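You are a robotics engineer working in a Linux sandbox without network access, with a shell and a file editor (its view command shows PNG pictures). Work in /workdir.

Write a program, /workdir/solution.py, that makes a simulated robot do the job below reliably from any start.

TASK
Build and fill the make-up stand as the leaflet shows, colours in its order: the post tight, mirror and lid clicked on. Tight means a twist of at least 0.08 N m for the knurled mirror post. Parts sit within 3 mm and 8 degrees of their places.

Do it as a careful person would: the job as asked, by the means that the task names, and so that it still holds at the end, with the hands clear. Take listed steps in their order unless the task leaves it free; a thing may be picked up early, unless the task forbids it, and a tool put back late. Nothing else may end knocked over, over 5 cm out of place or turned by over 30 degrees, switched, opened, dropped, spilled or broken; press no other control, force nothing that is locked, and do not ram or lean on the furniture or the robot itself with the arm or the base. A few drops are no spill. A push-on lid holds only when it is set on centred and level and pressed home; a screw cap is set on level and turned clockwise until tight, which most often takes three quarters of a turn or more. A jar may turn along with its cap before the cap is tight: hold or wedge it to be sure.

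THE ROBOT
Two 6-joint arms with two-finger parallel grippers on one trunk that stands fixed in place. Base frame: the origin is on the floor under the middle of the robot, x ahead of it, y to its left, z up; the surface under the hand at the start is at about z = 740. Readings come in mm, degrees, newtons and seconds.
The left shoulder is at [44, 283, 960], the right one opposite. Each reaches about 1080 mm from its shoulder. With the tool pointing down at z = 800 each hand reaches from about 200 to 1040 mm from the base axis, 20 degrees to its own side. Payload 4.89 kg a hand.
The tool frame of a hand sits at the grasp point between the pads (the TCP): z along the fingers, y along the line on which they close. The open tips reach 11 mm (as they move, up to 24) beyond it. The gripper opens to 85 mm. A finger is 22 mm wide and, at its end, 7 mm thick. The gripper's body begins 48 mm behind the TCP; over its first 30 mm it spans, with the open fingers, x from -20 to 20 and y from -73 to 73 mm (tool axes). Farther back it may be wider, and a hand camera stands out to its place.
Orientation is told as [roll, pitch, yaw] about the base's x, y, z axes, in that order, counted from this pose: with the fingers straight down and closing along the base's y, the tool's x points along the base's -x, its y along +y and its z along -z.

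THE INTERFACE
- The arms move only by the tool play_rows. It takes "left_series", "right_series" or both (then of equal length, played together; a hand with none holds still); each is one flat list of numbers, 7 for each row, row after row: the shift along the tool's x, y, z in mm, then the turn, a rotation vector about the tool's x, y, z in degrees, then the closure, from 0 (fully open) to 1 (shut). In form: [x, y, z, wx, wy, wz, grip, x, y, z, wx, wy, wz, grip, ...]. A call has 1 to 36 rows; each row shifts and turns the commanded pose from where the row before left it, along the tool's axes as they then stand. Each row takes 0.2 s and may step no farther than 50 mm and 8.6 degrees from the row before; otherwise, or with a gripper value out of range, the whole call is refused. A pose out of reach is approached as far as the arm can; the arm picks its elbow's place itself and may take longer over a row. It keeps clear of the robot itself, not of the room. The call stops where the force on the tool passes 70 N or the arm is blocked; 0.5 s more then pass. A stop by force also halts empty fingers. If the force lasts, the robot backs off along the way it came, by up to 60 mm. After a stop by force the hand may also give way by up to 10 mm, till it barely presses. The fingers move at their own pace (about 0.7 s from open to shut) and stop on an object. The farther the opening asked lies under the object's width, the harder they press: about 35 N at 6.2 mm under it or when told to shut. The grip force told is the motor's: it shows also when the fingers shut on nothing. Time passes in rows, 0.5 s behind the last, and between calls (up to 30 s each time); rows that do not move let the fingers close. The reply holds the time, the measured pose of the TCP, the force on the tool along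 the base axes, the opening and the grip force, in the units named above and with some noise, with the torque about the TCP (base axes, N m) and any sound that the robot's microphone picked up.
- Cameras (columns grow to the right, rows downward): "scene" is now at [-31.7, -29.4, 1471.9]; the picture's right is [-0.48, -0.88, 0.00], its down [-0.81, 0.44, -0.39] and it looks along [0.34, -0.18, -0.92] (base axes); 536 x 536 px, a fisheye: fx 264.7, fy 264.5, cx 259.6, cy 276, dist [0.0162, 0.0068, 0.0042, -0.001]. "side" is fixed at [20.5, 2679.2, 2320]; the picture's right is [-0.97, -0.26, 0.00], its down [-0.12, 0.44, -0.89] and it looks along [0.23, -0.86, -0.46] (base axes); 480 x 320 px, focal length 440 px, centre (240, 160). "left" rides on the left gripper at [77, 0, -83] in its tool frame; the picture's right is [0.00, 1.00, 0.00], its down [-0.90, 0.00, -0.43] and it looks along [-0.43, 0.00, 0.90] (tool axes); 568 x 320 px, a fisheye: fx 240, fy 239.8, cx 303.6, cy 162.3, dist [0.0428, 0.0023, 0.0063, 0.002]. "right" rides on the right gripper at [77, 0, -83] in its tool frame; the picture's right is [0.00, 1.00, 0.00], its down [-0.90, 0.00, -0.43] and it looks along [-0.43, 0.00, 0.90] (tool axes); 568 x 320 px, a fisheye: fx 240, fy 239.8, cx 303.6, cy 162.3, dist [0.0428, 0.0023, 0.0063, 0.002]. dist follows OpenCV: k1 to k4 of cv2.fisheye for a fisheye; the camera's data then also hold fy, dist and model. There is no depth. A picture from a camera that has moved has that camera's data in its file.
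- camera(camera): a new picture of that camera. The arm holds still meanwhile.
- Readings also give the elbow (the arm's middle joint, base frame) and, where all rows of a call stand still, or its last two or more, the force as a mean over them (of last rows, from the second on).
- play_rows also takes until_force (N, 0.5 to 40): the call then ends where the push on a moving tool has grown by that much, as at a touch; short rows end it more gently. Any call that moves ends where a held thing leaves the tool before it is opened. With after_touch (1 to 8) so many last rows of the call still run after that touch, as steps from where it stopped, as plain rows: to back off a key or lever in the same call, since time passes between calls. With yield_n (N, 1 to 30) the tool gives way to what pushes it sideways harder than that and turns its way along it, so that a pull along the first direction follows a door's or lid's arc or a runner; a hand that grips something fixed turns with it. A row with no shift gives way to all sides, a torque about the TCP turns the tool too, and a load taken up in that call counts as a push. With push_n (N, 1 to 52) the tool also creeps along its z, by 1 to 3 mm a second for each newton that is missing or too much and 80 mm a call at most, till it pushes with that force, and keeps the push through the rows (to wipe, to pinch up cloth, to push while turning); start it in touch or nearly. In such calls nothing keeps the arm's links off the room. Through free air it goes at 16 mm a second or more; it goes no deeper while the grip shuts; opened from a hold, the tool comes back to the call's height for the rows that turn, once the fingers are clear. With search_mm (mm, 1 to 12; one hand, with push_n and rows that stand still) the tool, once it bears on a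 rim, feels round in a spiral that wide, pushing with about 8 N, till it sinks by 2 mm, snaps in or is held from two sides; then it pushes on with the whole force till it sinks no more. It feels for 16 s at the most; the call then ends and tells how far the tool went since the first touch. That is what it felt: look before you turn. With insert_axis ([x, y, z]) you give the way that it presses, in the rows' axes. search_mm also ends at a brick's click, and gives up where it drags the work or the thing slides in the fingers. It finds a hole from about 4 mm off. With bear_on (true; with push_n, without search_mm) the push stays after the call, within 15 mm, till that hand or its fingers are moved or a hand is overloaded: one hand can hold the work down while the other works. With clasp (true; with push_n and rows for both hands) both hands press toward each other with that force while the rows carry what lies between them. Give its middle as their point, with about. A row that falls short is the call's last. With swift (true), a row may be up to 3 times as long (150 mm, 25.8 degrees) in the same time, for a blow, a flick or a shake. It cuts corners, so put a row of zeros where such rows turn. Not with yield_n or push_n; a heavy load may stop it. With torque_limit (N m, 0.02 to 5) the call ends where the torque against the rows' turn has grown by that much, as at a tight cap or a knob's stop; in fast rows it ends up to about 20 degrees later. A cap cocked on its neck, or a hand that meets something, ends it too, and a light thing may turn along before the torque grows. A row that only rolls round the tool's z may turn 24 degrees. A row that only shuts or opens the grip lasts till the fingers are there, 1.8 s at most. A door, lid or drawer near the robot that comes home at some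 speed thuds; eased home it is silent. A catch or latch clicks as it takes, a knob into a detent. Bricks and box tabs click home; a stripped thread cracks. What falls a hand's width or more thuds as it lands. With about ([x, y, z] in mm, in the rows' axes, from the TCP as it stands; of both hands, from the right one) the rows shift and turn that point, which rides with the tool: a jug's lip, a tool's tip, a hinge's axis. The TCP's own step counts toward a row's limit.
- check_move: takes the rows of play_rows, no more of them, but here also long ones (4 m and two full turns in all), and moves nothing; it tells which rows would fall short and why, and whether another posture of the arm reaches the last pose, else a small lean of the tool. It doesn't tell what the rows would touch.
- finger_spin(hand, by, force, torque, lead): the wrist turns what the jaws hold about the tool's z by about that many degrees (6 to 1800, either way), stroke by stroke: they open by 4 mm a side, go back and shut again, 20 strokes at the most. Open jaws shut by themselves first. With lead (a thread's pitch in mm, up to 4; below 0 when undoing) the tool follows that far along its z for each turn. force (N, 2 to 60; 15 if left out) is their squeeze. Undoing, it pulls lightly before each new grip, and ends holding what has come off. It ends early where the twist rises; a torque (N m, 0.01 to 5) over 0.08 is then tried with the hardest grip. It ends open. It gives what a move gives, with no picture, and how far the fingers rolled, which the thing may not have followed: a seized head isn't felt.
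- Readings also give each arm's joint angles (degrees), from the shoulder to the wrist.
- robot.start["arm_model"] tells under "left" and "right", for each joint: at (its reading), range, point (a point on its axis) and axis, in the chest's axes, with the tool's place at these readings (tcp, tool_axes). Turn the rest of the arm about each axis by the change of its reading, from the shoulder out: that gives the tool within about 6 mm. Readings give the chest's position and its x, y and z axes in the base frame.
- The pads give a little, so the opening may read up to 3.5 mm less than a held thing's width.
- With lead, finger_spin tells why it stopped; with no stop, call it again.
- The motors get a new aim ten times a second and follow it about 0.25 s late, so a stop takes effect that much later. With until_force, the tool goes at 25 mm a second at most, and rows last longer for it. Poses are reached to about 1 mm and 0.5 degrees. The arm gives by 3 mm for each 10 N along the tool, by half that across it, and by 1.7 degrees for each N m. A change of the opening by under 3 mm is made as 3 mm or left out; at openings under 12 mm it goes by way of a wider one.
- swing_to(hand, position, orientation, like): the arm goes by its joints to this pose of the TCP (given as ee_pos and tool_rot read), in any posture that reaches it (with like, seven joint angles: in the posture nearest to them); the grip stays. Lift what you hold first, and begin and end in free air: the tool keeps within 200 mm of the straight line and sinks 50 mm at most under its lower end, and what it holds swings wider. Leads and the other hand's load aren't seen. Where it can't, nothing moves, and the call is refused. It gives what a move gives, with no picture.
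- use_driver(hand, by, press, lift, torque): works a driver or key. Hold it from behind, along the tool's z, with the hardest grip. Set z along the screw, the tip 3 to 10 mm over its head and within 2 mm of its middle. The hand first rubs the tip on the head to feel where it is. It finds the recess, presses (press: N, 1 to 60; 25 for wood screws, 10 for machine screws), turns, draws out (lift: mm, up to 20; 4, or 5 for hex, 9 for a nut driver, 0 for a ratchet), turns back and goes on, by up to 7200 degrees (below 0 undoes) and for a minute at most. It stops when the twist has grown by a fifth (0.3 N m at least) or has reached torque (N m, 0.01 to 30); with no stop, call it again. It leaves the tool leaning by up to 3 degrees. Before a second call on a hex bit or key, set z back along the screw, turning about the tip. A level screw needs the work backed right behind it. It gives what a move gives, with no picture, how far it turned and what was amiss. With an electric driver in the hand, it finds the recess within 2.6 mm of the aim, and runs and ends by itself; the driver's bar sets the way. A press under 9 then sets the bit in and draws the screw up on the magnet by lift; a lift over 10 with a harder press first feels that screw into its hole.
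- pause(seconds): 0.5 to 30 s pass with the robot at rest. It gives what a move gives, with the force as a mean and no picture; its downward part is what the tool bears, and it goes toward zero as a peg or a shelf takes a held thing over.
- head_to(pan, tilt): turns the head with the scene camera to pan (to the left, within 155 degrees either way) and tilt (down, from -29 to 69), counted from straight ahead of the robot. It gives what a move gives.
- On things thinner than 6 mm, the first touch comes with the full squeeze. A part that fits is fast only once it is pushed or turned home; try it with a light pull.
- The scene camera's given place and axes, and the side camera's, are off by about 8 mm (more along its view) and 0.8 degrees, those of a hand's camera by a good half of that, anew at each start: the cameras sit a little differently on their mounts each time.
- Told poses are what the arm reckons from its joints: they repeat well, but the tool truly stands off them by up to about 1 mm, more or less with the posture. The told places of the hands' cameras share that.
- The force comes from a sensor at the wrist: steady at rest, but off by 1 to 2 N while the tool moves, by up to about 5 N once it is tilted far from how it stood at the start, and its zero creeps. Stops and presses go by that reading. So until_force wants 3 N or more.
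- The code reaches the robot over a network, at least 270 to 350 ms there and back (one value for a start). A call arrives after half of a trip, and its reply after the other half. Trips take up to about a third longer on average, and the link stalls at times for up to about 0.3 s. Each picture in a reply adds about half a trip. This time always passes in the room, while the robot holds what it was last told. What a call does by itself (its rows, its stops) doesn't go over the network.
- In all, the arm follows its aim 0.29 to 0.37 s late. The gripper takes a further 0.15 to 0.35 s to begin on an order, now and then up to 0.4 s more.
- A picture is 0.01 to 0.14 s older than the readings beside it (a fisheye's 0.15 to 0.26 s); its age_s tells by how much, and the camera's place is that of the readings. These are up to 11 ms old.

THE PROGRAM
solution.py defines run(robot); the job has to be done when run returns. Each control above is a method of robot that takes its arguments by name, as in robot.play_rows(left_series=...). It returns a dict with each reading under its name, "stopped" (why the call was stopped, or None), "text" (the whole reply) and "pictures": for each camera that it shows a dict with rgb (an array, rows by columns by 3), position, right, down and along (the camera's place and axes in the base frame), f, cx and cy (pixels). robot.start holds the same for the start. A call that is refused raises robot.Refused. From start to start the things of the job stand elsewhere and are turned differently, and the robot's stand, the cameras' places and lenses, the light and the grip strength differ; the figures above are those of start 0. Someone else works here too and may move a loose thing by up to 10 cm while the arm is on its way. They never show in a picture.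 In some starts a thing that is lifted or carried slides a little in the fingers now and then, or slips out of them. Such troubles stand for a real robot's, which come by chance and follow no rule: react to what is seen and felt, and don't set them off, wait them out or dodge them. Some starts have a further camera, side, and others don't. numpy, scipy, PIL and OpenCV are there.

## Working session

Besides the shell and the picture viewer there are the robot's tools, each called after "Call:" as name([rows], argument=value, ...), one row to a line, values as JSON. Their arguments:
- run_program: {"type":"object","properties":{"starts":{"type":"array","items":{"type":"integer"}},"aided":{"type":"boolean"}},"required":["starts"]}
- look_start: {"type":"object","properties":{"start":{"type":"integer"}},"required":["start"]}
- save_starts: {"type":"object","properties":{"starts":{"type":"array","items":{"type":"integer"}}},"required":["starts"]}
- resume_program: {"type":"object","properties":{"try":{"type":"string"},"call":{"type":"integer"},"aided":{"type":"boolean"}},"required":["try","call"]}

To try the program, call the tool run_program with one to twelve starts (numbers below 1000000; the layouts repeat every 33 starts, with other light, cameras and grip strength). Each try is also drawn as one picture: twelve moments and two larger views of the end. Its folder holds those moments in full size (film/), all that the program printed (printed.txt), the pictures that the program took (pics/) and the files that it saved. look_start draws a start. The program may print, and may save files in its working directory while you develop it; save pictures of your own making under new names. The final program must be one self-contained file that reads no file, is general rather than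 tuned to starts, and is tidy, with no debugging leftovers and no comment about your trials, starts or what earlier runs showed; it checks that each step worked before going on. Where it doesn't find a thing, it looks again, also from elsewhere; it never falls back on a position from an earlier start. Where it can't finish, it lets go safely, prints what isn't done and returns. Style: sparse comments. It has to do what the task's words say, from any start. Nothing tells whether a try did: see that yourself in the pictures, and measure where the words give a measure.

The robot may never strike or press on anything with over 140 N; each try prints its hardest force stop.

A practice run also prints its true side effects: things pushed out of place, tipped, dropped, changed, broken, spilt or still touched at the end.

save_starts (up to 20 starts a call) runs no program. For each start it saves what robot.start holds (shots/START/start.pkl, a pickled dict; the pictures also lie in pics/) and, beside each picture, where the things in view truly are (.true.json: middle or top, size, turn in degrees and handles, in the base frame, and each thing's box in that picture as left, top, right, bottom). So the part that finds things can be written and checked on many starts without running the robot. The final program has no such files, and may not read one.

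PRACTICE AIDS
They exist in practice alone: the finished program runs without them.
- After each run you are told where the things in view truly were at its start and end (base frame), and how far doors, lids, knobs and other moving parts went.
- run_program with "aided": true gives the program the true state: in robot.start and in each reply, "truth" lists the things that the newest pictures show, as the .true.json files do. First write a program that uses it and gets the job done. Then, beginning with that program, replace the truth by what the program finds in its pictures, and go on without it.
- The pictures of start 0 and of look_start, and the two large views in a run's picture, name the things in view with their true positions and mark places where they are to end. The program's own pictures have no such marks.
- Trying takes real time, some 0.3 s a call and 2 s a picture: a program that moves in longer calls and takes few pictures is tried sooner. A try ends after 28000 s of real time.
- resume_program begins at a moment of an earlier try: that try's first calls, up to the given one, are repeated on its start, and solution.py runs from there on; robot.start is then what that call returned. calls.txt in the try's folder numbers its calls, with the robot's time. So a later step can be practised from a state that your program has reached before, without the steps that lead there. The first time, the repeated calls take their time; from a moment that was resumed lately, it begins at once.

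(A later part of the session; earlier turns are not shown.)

```bash
cd /workdir && ls && wc -l src/*.py && cat build.sh && cat src/a_geom.py
```

```text
__pycache__
allfake.sh
ba.py
bench.py
build.sh
cal20.npy
cal20r.npy
cam.py
cases.pkl
cs.py
dcol.py
dev.py
dimfit.py
dims.py
dr.py
dv.py
ed.py
fake.py
feat.py
fin.py
ih.py
ih2.py
ih3.py
kin.py
lay.py
lg.sh
lib0.py
lib1.py
meas.py
mkcases.py
mont.py
pal.py
pics
runs
sh.py
shots
solution.py
src
start0
t1.py
t2.py
t3.py
t4.py
texcal.pkl
texcal.py
tr.sh
truths.py
tv.py
wp.py
x_div.py
x_drop.py
x_exp.py
   333 src/a_geom.py
   198 src/b_view.py
   358 src/c_find.py
   228 src/d_arm.py
   223 src/e_plan.py
   311 src/f_job.py
   336 src/g_job.py
  1987 total
#!/bin/bash
# build.sh [final] [extra files]: concatenates src into solution.py
cd /workdir
if [ "$1" = final ]; then cat src/[a-x]_*.py | grep -v '#D$' > solution.py
else cat src/[a-x]_*.py "$@" > solution.py; fi
python -m py_compile solution.py && wc -l solution.py
"""Builds and fills the bamboo make-up stand. Lengths are in mm, angles in degrees, poses are 4x4 matrices."""
import collections
import contextlib
import functools
import itertools

import cv2
import numpy as np
from scipy.ndimage import maximum_filter1d
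from scipy.spatial import cKDTree
from scipy.spatial.transform import Rotation

TABLE = 740.0
X, Y, Z = np.eye(3)
DOWN = np.diag([-1.0, 1.0, -1.0])
SIDES = {"left": 1, "right": -1}
RANDOM = np.random.default_rng(0)


np.set_printoptions(precision=2, suppress=True, linewidth=200, legacy="1.25")  #D
def log(*words):  #D
    with open("log.txt", "a") as f: print(*words, file=f)  #D
  #D
  #D
KEPT = []  #D
def keep(view, arm, truth=None):  #D
    import pickle  #D
    KEPT.append(dict(truth=truth, held=arm.held and (arm.held.name, arm.held.taken_from), carriers={a.name: b.name for a, b in arm.world.carrier.items()}, side=arm.side, jpg=cv2.imencode(".jpg", view.raw, [1, 97])[1], told=view.told, mount=view.mount.copy(), tool=view.hand.at, width=arm.width, things={n: t.at for n, t in arm.world.things.items()}, lens=(view.focal, view.middle, view.dist)))  #D
    with open("looks.pkl", "ab") as f: pickle.dump(KEPT.pop(), f)  #D
    KEPT.append(0); log("  look", len(KEPT) - 1, arm.side, arm.reading["time_s"], view.hand.at[:3, 3])  #D
class Trouble(Exception):
    """A step did not work out; the job looks again and retries, as often as its patience allows."""
    patience = 8


class NoWay(Trouble):
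    """A pose can't be reached."""


class Missing(Trouble):
    """A thing is nowhere to be seen."""
    patience = 3


class Moved(Trouble):
    """A thing is not where it was."""


# ---------------------------------------------------------------- geometry

def rot(vector):
    return Rotation.from_rotvec(np.radians(vector)).as_matrix()


def turn_of(matrix):
    return np.degrees(Rotation.from_matrix(matrix).as_rotvec())


def pose(position=(0, 0, 0), axes=np.eye(3)):
    result = np.zeros(np.broadcast_shapes(np.shape(position)[:-1], np.shape(axes)[:-2]) + (4, 4))
    result[..., :3, :3], result[..., :3, 3], result[..., 3, 3] = axes, position, 1
    return result


def apply(frame, points):
    return np.asarray(points, float) @ np.swapaxes(frame[..., :3, :3], -1, -2) + (
        frame[..., None, :3, 3] if frame.ndim > 2 else frame[:3, 3])


def shifted(frame, by):
    return pose(frame[..., :3, 3] + by, frame[..., :3, :3])


def standing(x, y, yaw=0.0, z=TABLE):
    return pose((x, y, z), rot(yaw * Z))


def yaw_of(frame):
    return np.degrees(np.arctan2(frame[1, 0], frame[0, 0]))


def angle(a, b):
    return np.degrees(np.arccos(np.clip(np.sum(a * b, -1), -1, 1)))


def norm(vectors):
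    return np.sqrt(np.einsum("...i,...i", vectors, vectors))


def unit(vectors):
    return vectors / (norm(vectors)[..., None] + 1e-12)


def between(a, b, step, turn_step):
    """Poses that lead evenly from a (left out) to b."""
    shift, turn = b[:3, 3] - a[:3, 3], turn_of(a[:3, :3].T @ b[:3, :3])
    count = int(max(1, np.ceil(norm(shift) / step), np.ceil(norm(turn) / turn_step)))
    share = np.arange(1, count + 1)[:, None] / count
    return pose(a[:3, 3] + share * shift, a[:3, :3] @ rot(share * turn))


def through(start, poses, step, turn_step):
    return np.concatenate([between(a, b, step, turn_step) for a, b in zip([start, *poses], poses)])


inv = np.linalg.inv


# ---------------------------------------------------------------- shapes

# Colours as seen from above, relative to the table top.
PALETTE = {
    "table": (0.9, 0.9, 0.9), "white": (1.0, 0.98, 0.95), "black": (0.15, 0.145, 0.135), "hand": (0.12, 0.12, 0.12),
    "bamboo": (0.87, 0.65, 0.34), "walnut": (0.6, 0.4, 0.2), "ebony": (0.21, 0.095, 0.04), "brass": (0.58, 0.39, 0.08),
    "teal": (0.34, 0.52, 0.46), "red": (0.64, 0.08, 0.09), "orange": (0.78, 0.32, 0.07), "pink": (0.86, 0.45, 0.57),
    "purple": (0.32, 0.15, 0.44), "lit ebony": (0.37, 0.235, 0.135), "glass": (0.75, 0.75, 0.75), "cut": (0, 0, 1)}
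COLOURS = list(PALETTE)
TINTS = np.array(list(PALETTE.values()))


def box(colour, x, y, z, round_axis=None, soft=False):
    """Each span is a pair of limits, or a half width about zero. Soft edges don't show in pictures."""
    spans = np.array([(-s, s) if np.isscalar(s) else s for s in (x, y, z)], float)
    radial = np.zeros(3) if round_axis is None else 1 - np.eye(3)[round_axis]
    return COLOURS.index(colour), spans.mean(1), np.abs(np.diff(spans)[:, 0]) / 2, radial, soft


def rod(colour, radius, z, x=0.0, y=0.0):
    return box(colour, (x - radius, x + radius), (y - radius, y + radius), z, 2)


class Shape:
    """Boxes and cylinders, less those of the colour "cut"."""

    def __init__(self, *solids):
        self.solids = solids
        self.colour, self.mid, self.half, self.radial, self.soft = map(np.array, zip(*solids))
        self.cut = self.colour == COLOURS.index("cut")
        self.round = self.radial.any(1)
        self.radius = (self.half * self.radial).max(1)
        self.low, self.high = (self.mid - self.half)[~self.cut].min(0), (self.mid + self.half)[~self.cut].max(0)
        self.centre, self.size = (self.low + self.high) / 2, norm(self.high - self.low) / 2

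    def gaps(self, points):
        local = points[..., None, :] - self.mid
        over = np.abs(local) - self.half
        ring = (norm(local * self.radial) - self.radius)[..., None]
        over = np.where(self.radial > 0, ring, over)
        outside = np.sqrt((np.maximum(over, 0) ** 2 * (1 - self.radial / 2)).sum(-1))
        return outside + np.minimum(over.max(-1), 0)

    def distance(self, points):
        gaps = self.gaps(points)
        return np.maximum(gaps[..., ~self.cut].min(-1), -gaps[..., self.cut].min(-1, initial=1e9))

    def colour_at(self, points):
        return self.colour[~self.cut][self.gaps(points)[..., ~self.cut].argmin(-1)]

    def cast(self, eye, rays):
        """Depth, surface normal and colour where each ray first meets the shape."""
        origin, slope = eye - self.mid, 1 / np.where(np.abs(rays) < 1e-9, 1e-9, rays).T[:, None]
        middle, spread = -origin.T[..., None] * slope, self.half.T[..., None] * np.abs(slope)
        if self.round.any():
            a, b = self.radial @ rays.T ** 2 + 1e-12, origin * self.radial @ rays.T
            square = b * b - a * ((origin ** 2 * self.radial).sum(1) - self.radius ** 2)[:, None]
            middle = np.where(self.radial.T[..., None], -b / a, middle)
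            spread = np.where(self.radial.T[..., None], np.sign(square) * np.sqrt(np.abs(square)) / a, spread)
        enter, leave = middle - spread, middle + spread
        near, far = enter.max(0), leave.min(0)
        depth = np.where(self.cut[:, None], far, near)
        solid = (near < far) & (depth > 0)
        if self.cut.any():
            within = (near[:, None] < depth + 1e-4) & (far[:, None] > depth + 1e-4)
            solid &= within[~self.cut].any(0) & ~within[self.cut].any(0)
        depth = np.where(solid, depth, np.inf)
        ray, first = np.arange(len(rays)), depth.argmin(0)
        depth, cut = depth[first, ray], self.cut[first]
        face = np.where(cut, leave[:, first, ray].argmin(0), enter[:, first, ray].argmax(0))
        axes = np.where(self.radial[first, face][:, None], self.radial[first], np.eye(3)[face])
        normal = unit((origin[first] + rays * np.minimum(depth, 1e4)[:, None]) * axes)
        return depth, np.where(cut[:, None], -normal, normal), self.colour[np.where(cut, 0, first)]

    def edges(self):
        """Points along the sharp edges, and the edges' directions."""
        points, tangents = [], []
        for mid, half, radial, radius in itertools.compress(zip(self.mid, self.half, self.radial, self.radius), ~self.soft):
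            for i in range(3):
                along, u, v = np.roll(np.eye(3), -i, 0)
                if not radius:
                    line = np.arange(0.8 - half[i], half[i] - 0.5, 1.2)[:, None] * along
                    for a, b in itertools.product((-1, 1), repeat=2):
                        points.append(mid + half * (a * u + b * v) + line)
                        tangents.append(np.tile(along, (len(line), 1)))
                elif not radial[i]:
                    phase = np.linspace(0, 2 * np.pi, int(5 * radius), endpoint=False)[:, None]
                    for a in (-1, 1):
                        points.append(mid + a * half * along + radius * (np.cos(phase) * u + np.sin(phase) * v))
                        tangents.append(np.cos(phase) * v - np.sin(phase) * u)
        points, tangents = np.vstack(points), np.vstack(tangents)
        keep = np.abs(self.distance(points)) < 0.05
        return points[keep], tangents[keep]

    def outline(self, eye):
        """The sharp edges and the cylinders' flanks as seen from a point."""
        points, tangents = [self.edges[0]], [self.edges[1]]
        for i in np.flatnonzero(self.round & ~self.cut):
            along, to_eye, radius = 1 - self.radial[i], (eye - self.mid[i]) * self.radial[i], self.radius[i]
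            cosine = radius / max(norm(to_eye), 1e-6)
            if cosine < 0.8:
                line = np.arange(0.8 - self.half[i] @ along, self.half[i] @ along - 0.5, 1.2)[:, None] * along
                for sine in np.sqrt(1 - cosine ** 2) * np.array([-1, 1]):
                    points.append(self.mid[i] + line + radius * (
                        cosine * unit(to_eye) + sine * np.cross(along, unit(to_eye))))
                    tangents.append(np.tile(along, (len(line), 1)))
        return np.vstack(points), np.vstack(tangents)

    def uncut(self):
        return Shape(*itertools.compress(self.solids, ~self.cut))

    @functools.cache
    def skin(self, step):
        """Points about a step apart on the outer faces, with their normals."""
        points, normals = [], []
        for i in np.flatnonzero(~self.cut):
            half, radial = self.half[i], self.radial[i]
            grid = np.stack(np.meshgrid(*[np.linspace(-1, 1, int(np.ceil(2 * h / step)) + 1) for h in half]), -1)
            grid = grid[np.abs(grid).max(-1) == 1]
            normal = np.trunc(grid)
            if self.round[i]:
                ring = unit(grid * radial) * np.abs(grid * radial).max(1, keepdims=True)
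                grid, normal = grid * (1 - radial) + ring, normal * (1 - radial) + ring * (norm(ring) > 0.999)[:, None]
            points.append(self.mid[i] + grid * half)
            normals.append(unit(normal))
        points, normals = np.vstack(points), np.vstack(normals)
        keep = self.distance(points + 0.3 * normals) > 0.1
        keep &= self.distance(points) < 0.05
        return points[keep], normals[keep]


PLATE, FRAME_DEPTH, FRAME_Y, STUD_Y, RING_Y = 14.0, 16.0, -30.0, 50.0, 40.0
COLUMNS, ROWS = (-54, -18, 18, 54), {"polish": FRAME_Y + 18, "lipstick": FRAME_Y - 18}
PLAN, PLAN_SCALE = Shape(box("bamboo", 63.5, (13, 81), (-0.2, 0))), 127 / 280
LEAFLET, CARTON = Shape(box("glass", (-340, 90), (0, 330), (-20, 0))), Shape(box("glass", (0, 150), 700, (0, 200)))
SHAPES = {
    "base": Shape(
        box("bamboo", 140, 75, (0, 12.3)), box("bamboo", 138, 73, (12, PLATE), soft=True),
        box("bamboo", 77, (FRAME_Y - 41, FRAME_Y + 41), (PLATE, 29.7)), box("cut", 70, (FRAME_Y - 34, FRAME_Y + 34), (PLATE, 70)),
        box("cut", 73, (FRAME_Y - 2.5, FRAME_Y + 2.5), (PLATE, 70)),
        *[box("cut", (x - 2.5, x + 2.5), (FRAME_Y - 37, FRAME_Y + 37), (PLATE, 70)) for x in (-36, 0, 36)],
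        *[rod("bamboo", 28.5, (PLATE, 20.3), x, RING_Y) for x in (-108, 108)],
        *[rod("cut", 24.7, (PLATE, 60), x, RING_Y) for x in (-108, 108)], rod("brass", 4, (PLATE, 24), 0, STUD_Y)),
    "rack": Shape(
        box("walnut", 85, 85, (0, 8)), rod("walnut", 5, (8, 19), 55, -30),
        *[box("walnut", (x - 29, x + 29), (y + s * 2.5, y + s * 5.5), (8, 14))
          for x, y in ((0, 65), (-40, 20), (-40, -25), (-40, -68)) for s in (-1, 1)]),
    "long divider": Shape(box("ebony", 72.5, 2, (0, 30)), *[box("cut", (x - 2.5, x + 2.5), 2.02, (15, 31)) for x in (-36, 0, 36)]),
    "short divider": Shape(box("ebony", 36.5, 2, (0, 30)), box("cut", 2.5, 2.02, (-1, 15))),
    "post": Shape(rod("brass", 16, (0, 12)), rod("brass", 8.3, (12, 61)), rod("brass", 5, (61, 73))),
    "mirror": Shape(rod("brass", 9, (0, 19)), box("brass", 45, 5.7, (17, 107), 1), box("glass", 42, 5.8, (20, 104), 1, True)),
    "cup": Shape(rod("black", 23.9, (0, 85)), rod("cut", 22, (3, 120))),
    "pot": Shape(rod("teal", 24, (0, 55)), rod("cut", 22.3, (3, 90))),
    "lid": Shape(rod("bamboo", 21, (0, 5.5)), rod("bamboo", 24.2, (5.5, 10)), rod("bamboo", 8.7, (10, 24.8)))}
HUES = ("red", "orange", "pink", "purple")
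for hue in HUES:
    SHAPES[hue + " polish"] = Shape(rod(hue, 13.9, (0, 33.3)), rod(hue, 8.2, (33.3, 39)), rod("white", 8, (39, 71.5)),
                                    rod(hue, 5.6, (71.5, 72)))
    SHAPES[hue + " lipstick"] = Shape(rod("brass", 10.3, (0, 24.8)), rod(hue, 10.35, (24.8, 71)))


def tip_reach(width):
    """How far the finger tips stand beyond the TCP."""
    return np.sqrt(57 ** 2 - (width / 2 - 5.9) ** 2) - 32.7


@functools.cache
def hand_shape(width):
    tip, pad = tip_reach(width), width / 2
    solids = [box("hand", 20, 36, (-78, -48)), rod("hand", 40, (-140, -78)), box("hand", (40, 98), 22, (-112, -88))]
    for s in (-1, 1):
        solids += [box("hand", 11, (s * pad, s * (pad + 7)), (tip - 42, tip)),
                   box("hand", 9, (s * (pad + 7), s * (pad + 12)), (tip - 42, tip - 9)),
                   box("hand", 14, (s * (pad + 1), s * (pad + 32)), (tip - 58, tip - 40))]
        for share in (0.25, 0.6):
            inner, outer, z = pad + share * (8 - pad), pad + 38 + share * (32 - pad), tip - 52 - share * (tip + 32)
            solids.append(box("hand", 19, (s * inner, s * outer), (z - 10, z + 10)))
    return Shape(*solids)


class Thing:
    def __init__(self, name, shape, at=None):
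        self.name, self.shape, self.at = name, shape, at
        self.last_seen = self.taken_from = None

    def lose(self):
        self.last_seen, self.at = self.centre, None

    @property
    def centre(self):
        return apply(self.at, self.shape.centre)

    def distance(self, points):
        return self.shape.distance(apply(inv(self.at), points))


def cast(things, eye, rays):
    """Depth, normal, colour and thing number of what each ray meets; the table is number -1."""
    depth = np.where(rays[:, 2] < -1e-3, (TABLE - eye[2]) / np.minimum(rays[:, 2], -1e-3), 1e4)
    normal, colour, owner = np.tile(Z, (len(rays), 1)), np.zeros(len(rays), int), np.full(len(rays), -1)
    for i, thing in enumerate(things):
        to_centre, axes = thing.centre - eye, thing.at[:3, :3]
        near = np.flatnonzero(to_centre @ to_centre - np.maximum(rays @ to_centre, 0) ** 2 < thing.shape.size ** 2)
        if len(near):
            hit, facing, tint = thing.shape.cast((eye - thing.at[:3, 3]) @ axes, rays[near] @ axes)
            first = hit < depth[near]
            near = near[first]
            depth[near], normal[near], colour[near], owner[near] = hit[first], facing[first] @ axes.T, tint[first], i
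    return depth, normal, colour, owner


def clearance(points, radii, things, cap=25.0, table_factor=1):
    """For each set of points, its least distance from the table and the things."""
    least = np.minimum(table_factor * ((points[..., 2] - radii).min(-1) - TABLE), cap)
    sets, radii = np.repeat(np.arange(len(points)), len(radii)), np.tile(radii, len(points))
    points = points.reshape(-1, 3)
    for thing in things:
        half = np.abs(thing.at[:3, :3]) @ (thing.shape.high - thing.shape.low) / 2 + cap
        near = np.flatnonzero(np.abs(points[:, 1] - thing.centre[1]) < half[1] + radii)
        near = near[(np.abs(points[near] - thing.centre) < half + radii[near, None]).all(1)]
        for chunk in np.array_split(near, len(near) // 20000 + 1):
            np.minimum.at(least, sets[chunk], thing.distance(points[chunk]) - radii[chunk])
    return least
```

```bash
cd /workdir && cat src/b_view.py
```

```text
# ---------------------------------------------------------------- pictures

class View:
    """One picture of a hand camera. The mount is that camera's correction, shared by all its views."""

    def __init__(self, picture, mount, tool, width):
        left, _, right = np.linalg.svd(np.array([picture[k] for k in ("right", "down", "along")], float).T)
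        self.told, self.mount = pose(picture["position"], left @ right), mount
        self.focal = np.array([picture["f"], picture.get("fy", picture["f"])])
        self.middle, self.dist = np.array([picture["cx"], picture["cy"]]), picture["dist"]
        self.hand = Thing("hand", hand_shape(round(width)), tool)
        self.raw = np.asarray(picture["rgb"])
        self.limit = np.array(self.raw.shape[1::-1]) - 1

    @property
    def camera(self):
        return self.told @ self.mount

    @property
    def eye(self):
        return self.camera[:3, 3]

    def bend(self, theta):
        square, k = theta * theta, self.dist
        return 1 + square * (k[0] + square * (k[1] + square * (k[2] + square * k[3])))

    def project(self, points, camera=None):
        camera = self.camera if camera is None else camera
        local = (points - camera[:3, 3]) @ camera[:3, :3]
        across = np.hypot(local[..., 0], local[..., 1]) + 1e-9
        theta = np.minimum(np.arctan2(across, local[..., 2]), 1.6)
        return self.middle + self.focal * local[..., :2] * (theta * self.bend(theta) / across)[..., None]

    def rays(self, pixels):
        flat = (pixels - self.middle) / self.focal
        theta = bent = norm(flat)
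        for _ in range(5):
            theta = bent / self.bend(theta)
        return np.concatenate([unit(flat) * np.sin(theta)[..., None], np.cos(theta)[..., None]], -1) @ self.camera[:3, :3].T

    def inside(self, pixels, margin=3):
        return ((pixels > margin) & (pixels < self.limit - margin)).all(-1) & (
            norm((pixels - self.middle) / self.focal) < 1.15)

    def grid(self, step):
        return np.stack(np.meshgrid(*[np.arange(0.0, n + 1, step) for n in self.limit]), -1)

    def image(self):
        """The picture divided by the table's colour."""
        pixels = self.grid(4).reshape(-1, 2)
        rays = self.rays(pixels)
        spots = self.eye + rays * ((TABLE - self.eye[2]) / np.minimum(rays[:, 2], -1e-3))[:, None]
        values = self.raw[::4, ::4].reshape(-1, 3).astype(np.float32)
        plain = (np.ptp(values, axis=1) < 0.22 * values.max(1)) & (values.min(1) > 60) & self.inside(pixels)
        on_table = plain & (np.abs(spots[:, 0] - 820) < 240) & (np.abs(spots[:, 1]) < 600)
        white = np.median(values[on_table if on_table.sum() > 100 else plain], 0) if plain.any() else 170
        return (self.raw / white).astype(np.float32)

    def likeness(self):
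        """For each colour and pixel, from 0 to 255: how well it suits, shaded or not, next to the best."""
        def traits(rgb):
            return -np.diff(np.log(rgb + 0.05)), np.log(rgb.max(-1) + 0.15)
        (chroma, light), (chromas, lights) = traits(self.image), traits(TINTS.astype(np.float32))
        depth = norm(chromas)
        heading = np.arctan2(chromas[:, 1], chromas[:, 0])
        along = (chroma @ [np.cos(heading), np.sin(heading)] - depth) / (0.07 + 0.22 * depth)
        across = chroma @ [-np.sin(heading), np.cos(heading)] / (0.06 + 0.05 * depth)
        lighter = (light[..., None] - lights) / 0.3
        misfit = np.moveaxis(along ** 2 + across ** 2 + (lighter - 0.7 * np.clip(lighter, -2.5, 0)) ** 2, -1, 0).copy()
        misfit[COLOURS.index("ebony")] = misfit[[COLOURS.index("ebony"), COLOURS.index("lit ebony")]].min(0)
        misfit[COLOURS.index("glass")] = least = np.minimum(misfit.min(0), 12)
        return (255 * np.exp((least - misfit) / 5)).astype(np.uint8)

    def hidden(self):
        grid = self.grid(3)
        owner = cast([self.hand], self.eye, self.rays(grid.reshape(-1, 2)))[3].reshape(grid.shape[:2])
        mask = ((owner == 0) | ~self.inside(grid)).astype(np.uint8)
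        return cv2.dilate(cv2.resize(mask, self.raw.shape[1::-1]), np.ones((3, 3))) > 0

    def sample(self, pixels):
        grid = pixels.astype(np.float32).reshape(len(pixels), -1, 2)
        values = cv2.remap(self.image, grid, None, cv2.INTER_CUBIC, borderMode=cv2.BORDER_REPLICATE)
        return values.reshape(pixels.shape[:-1] + (3,))


CONTRAST = np.array([[0.25, 0.25, 0.2], [1.2, -1.2, 0], [0, 1, -1]]).T


def match_edges(view, thing, scene, reach):
    """Finds the thing's edges in a picture, up to reach pixels from where they are expected.

    Gives the points on the thing, the edges' normals in the picture, by how much they miss, how clearly they show,
    and the clarity at every half pixel across them."""
    eye, scene = view.eye, scene + [view.hand]
    points, tangents = thing.shape.outline(apply(inv(thing.at), eye))
    stride = max(1, int(norm(thing.centre - eye) * len(points) ** 0.5 / 2500))
    points, tangents = apply(thing.at, points[::stride]), tangents[::stride] @ thing.at[:3, :3].T
    pixels = view.project(points)
    along = view.project(points + tangents) - pixels
    keep = view.inside(pixels) & (norm(along) * norm(points - eye) > 0.3 * view.focal[0])
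    keep[keep] = cast(scene, eye, unit(points[keep] - eye))[0] > norm(points[keep] - eye) - 1.5
    points, pixels, along = points[keep], pixels[keep], unit(along[keep])
    across = along[:, ::-1] * [1, -1]
    sides = view.rays(pixels + np.array([-0.8, 0.8, -2.5, 2.5])[:, None, None] * across)
    depth, normal, colour, owner = (a.reshape(4, len(points), *a.shape[1:]) for a in cast(scene, eye, sides.reshape(-1, 3)))
    behind = depth[:2] > depth[1::-1] + 6
    shade = (0.72 + 0.28 * normal[:2, :, 2]) * np.where(behind & (colour[0] == colour[1]), 0.8, 1)
    expected = np.diff(TINTS[colour[:2]] * shade[..., None], axis=0)[0] @ CONTRAST
    nook = (colour[0] == colour[1]) & ~behind.any(0) & (depth[:2].mean(0) < norm(points - eye))
    keep = (norm(expected) > 0.035) & (owner != len(scene) - 1).all(0) & ~nook
    points, pixels, along, across, expected = (a[keep] for a in (points, pixels, along, across, expected))
    if not len(points):
        return points, across, np.zeros(0), np.zeros(0), np.zeros((0, 4 * reach + 1))
    steps = np.arange(-reach - 1.5, reach + 1.6, 0.5)
    lines = pixels[:, None] + steps[:, None] * across[:, None]
    profile = sum(view.sample(lines + k * along[:, None]) for k in (-1, 0, 1)) @ CONTRAST / 3
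    change = profile[:, 4:] - profile[:, :-4]
    slope = (change * unit(expected)[:, None]).sum(-1)
    if thing.name.endswith("divider") and abs(thing.at[2, 1]) > 0.4:  # its face may shine lighter than the shadows round it
        slope, expected = norm(change), np.full(expected.shape, 0.12)
    before, middle, after, steps = slope[:, :-2], slope[:, 1:-1], slope[:, 2:], steps[3:-3]
    clarity = np.clip(middle / (0.02 + 0.35 * norm(expected))[:, None], 0, 1.5) * (middle >= np.maximum(before, after))
    best = np.arange(len(points)), (clarity * np.exp(-(steps / reach) ** 2)).argmax(1)
    offset = steps[best[1]] + 0.25 * (after - before)[best] / np.maximum((2 * middle - before - after)[best], 1e-3)
    return points, across, np.clip(offset, -reach, reach), np.minimum(clarity[best], 1), np.minimum(clarity, 1)


def edge_slopes(view, points, across, frame):
    """How far the edges move in the picture for shifts along, and turns about, the frame's axes."""
    rate = ((view.project(points[:, None] + 0.1 * np.eye(3)) - view.project(points)[:, None]) * across[:, None]).sum(-1) / 0.1
    return np.hstack([rate @ frame[:3, :3], np.radians(np.cross(points - frame[:3, 3], rate)) @ frame[:3, :3]])


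def twist(frame, change):
    """The motion that shifts and turns by the six numbers of change along the frame's axes."""
    return frame @ pose(change[:3], rot(change[3:])) @ inv(frame)


FLAT = (30, 30, 0.001, 0.001, 0.001, 20)
FREE = (10, 10, 10, 15, 15, 15)
SETTLED = (2, 2, 1.5, 2, 2, 2)
IN_HAND = (0.4, 1.5, 0.5, 0.3, 0.3, 0.5)


def fit(views, scene, groups, reaches=(5, 3, 2), mounts=()):
    """Moves each group (things, frame, slack along the frame's six axes), and the mounts, onto the pictures' edges."""
    slack = np.concatenate([group[2] for group in groups] + [(8, 8, 12, 1, 1, 1)] * len(mounts))
    total = np.zeros(len(slack))
    for reach in reaches:
        slopes, misses, weights = [], [], []
        for view, (i, (things, frame, _)) in itertools.product(views, enumerate(groups)):
            for thing in things:
                points, across, miss, clarity, _ = match_edges(view, thing, scene, reach)
                slope = np.zeros((len(points), len(slack)))
                for j, axes, sign in [(i, frame, 1)] + [
                        (len(groups) + k, view.camera, -1) for k, mount in enumerate(mounts) if mount is view.mount]:
                    slope[:, 6 * j:6 * j + 6] = sign * edge_slopes(view, points, across, axes)
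                slopes.append(slope)
                misses.append(miss)
                weights.append(clarity ** 2)
        slope, miss, weight = np.vstack(slopes), np.concatenate(misses), np.concatenate(weights)
        change = np.zeros(len(slack))
        for scale in reach * np.array([1, 0.6, 0.4, 0.3, 0.25, 0.25]):
            heavy = slope.T * (0.3 * weight / (1 + ((miss - slope @ change) / scale) ** 2) ** 2)
            change = np.linalg.solve(heavy @ slope + np.diag(slack ** -2.0), heavy @ miss - total / slack ** 2)
        total += change
        for (things, frame, _), part in zip(groups, change.reshape(-1, 6)):
            for thing in things:
                thing.at = twist(frame, part) @ thing.at
        for mount, part in zip(mounts, change.reshape(-1, 6)[len(groups):]):
            mount[:] = mount @ twist(np.eye(4), part)


def best_nudge(view, scene, things):
    """Of all small moves over the table, the one that lays most of the things' edges on edges of the picture."""
    frame, span = pose(things[0].centre), np.arange(-14, 15)
    changes = np.stack(np.meshgrid(span, span, 0, 0, 0, 0.4 * span * (not is_round(things[0]))), -1).reshape(-1, 6)
    changes, votes = np.unique(changes, axis=0), 0
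    for thing in things:
        points, across, _, _, clarity = (a[::2] for a in match_edges(view, thing, scene, 36))
        index = np.rint(2 * edge_slopes(view, points, across, frame) @ changes.T).clip(-72, 72).astype(np.int16) + 72
        votes = votes + np.take_along_axis(maximum_filter1d(clarity, 5), index, 1).sum(0)
    return twist(frame, changes[np.argmax(votes)])


def support(views, scene, things):
    """The share of the things' edges that the pictures show where they are expected."""
    seen = []
    for view, thing in itertools.product(views, things):
        _, _, miss, clarity, _ = match_edges(view, thing, scene, 2)
        seen.append(clarity * np.exp(-(miss / 1.3) ** 2))
    seen = np.concatenate(seen)
    return seen.sum() / (len(seen) + 5)
```

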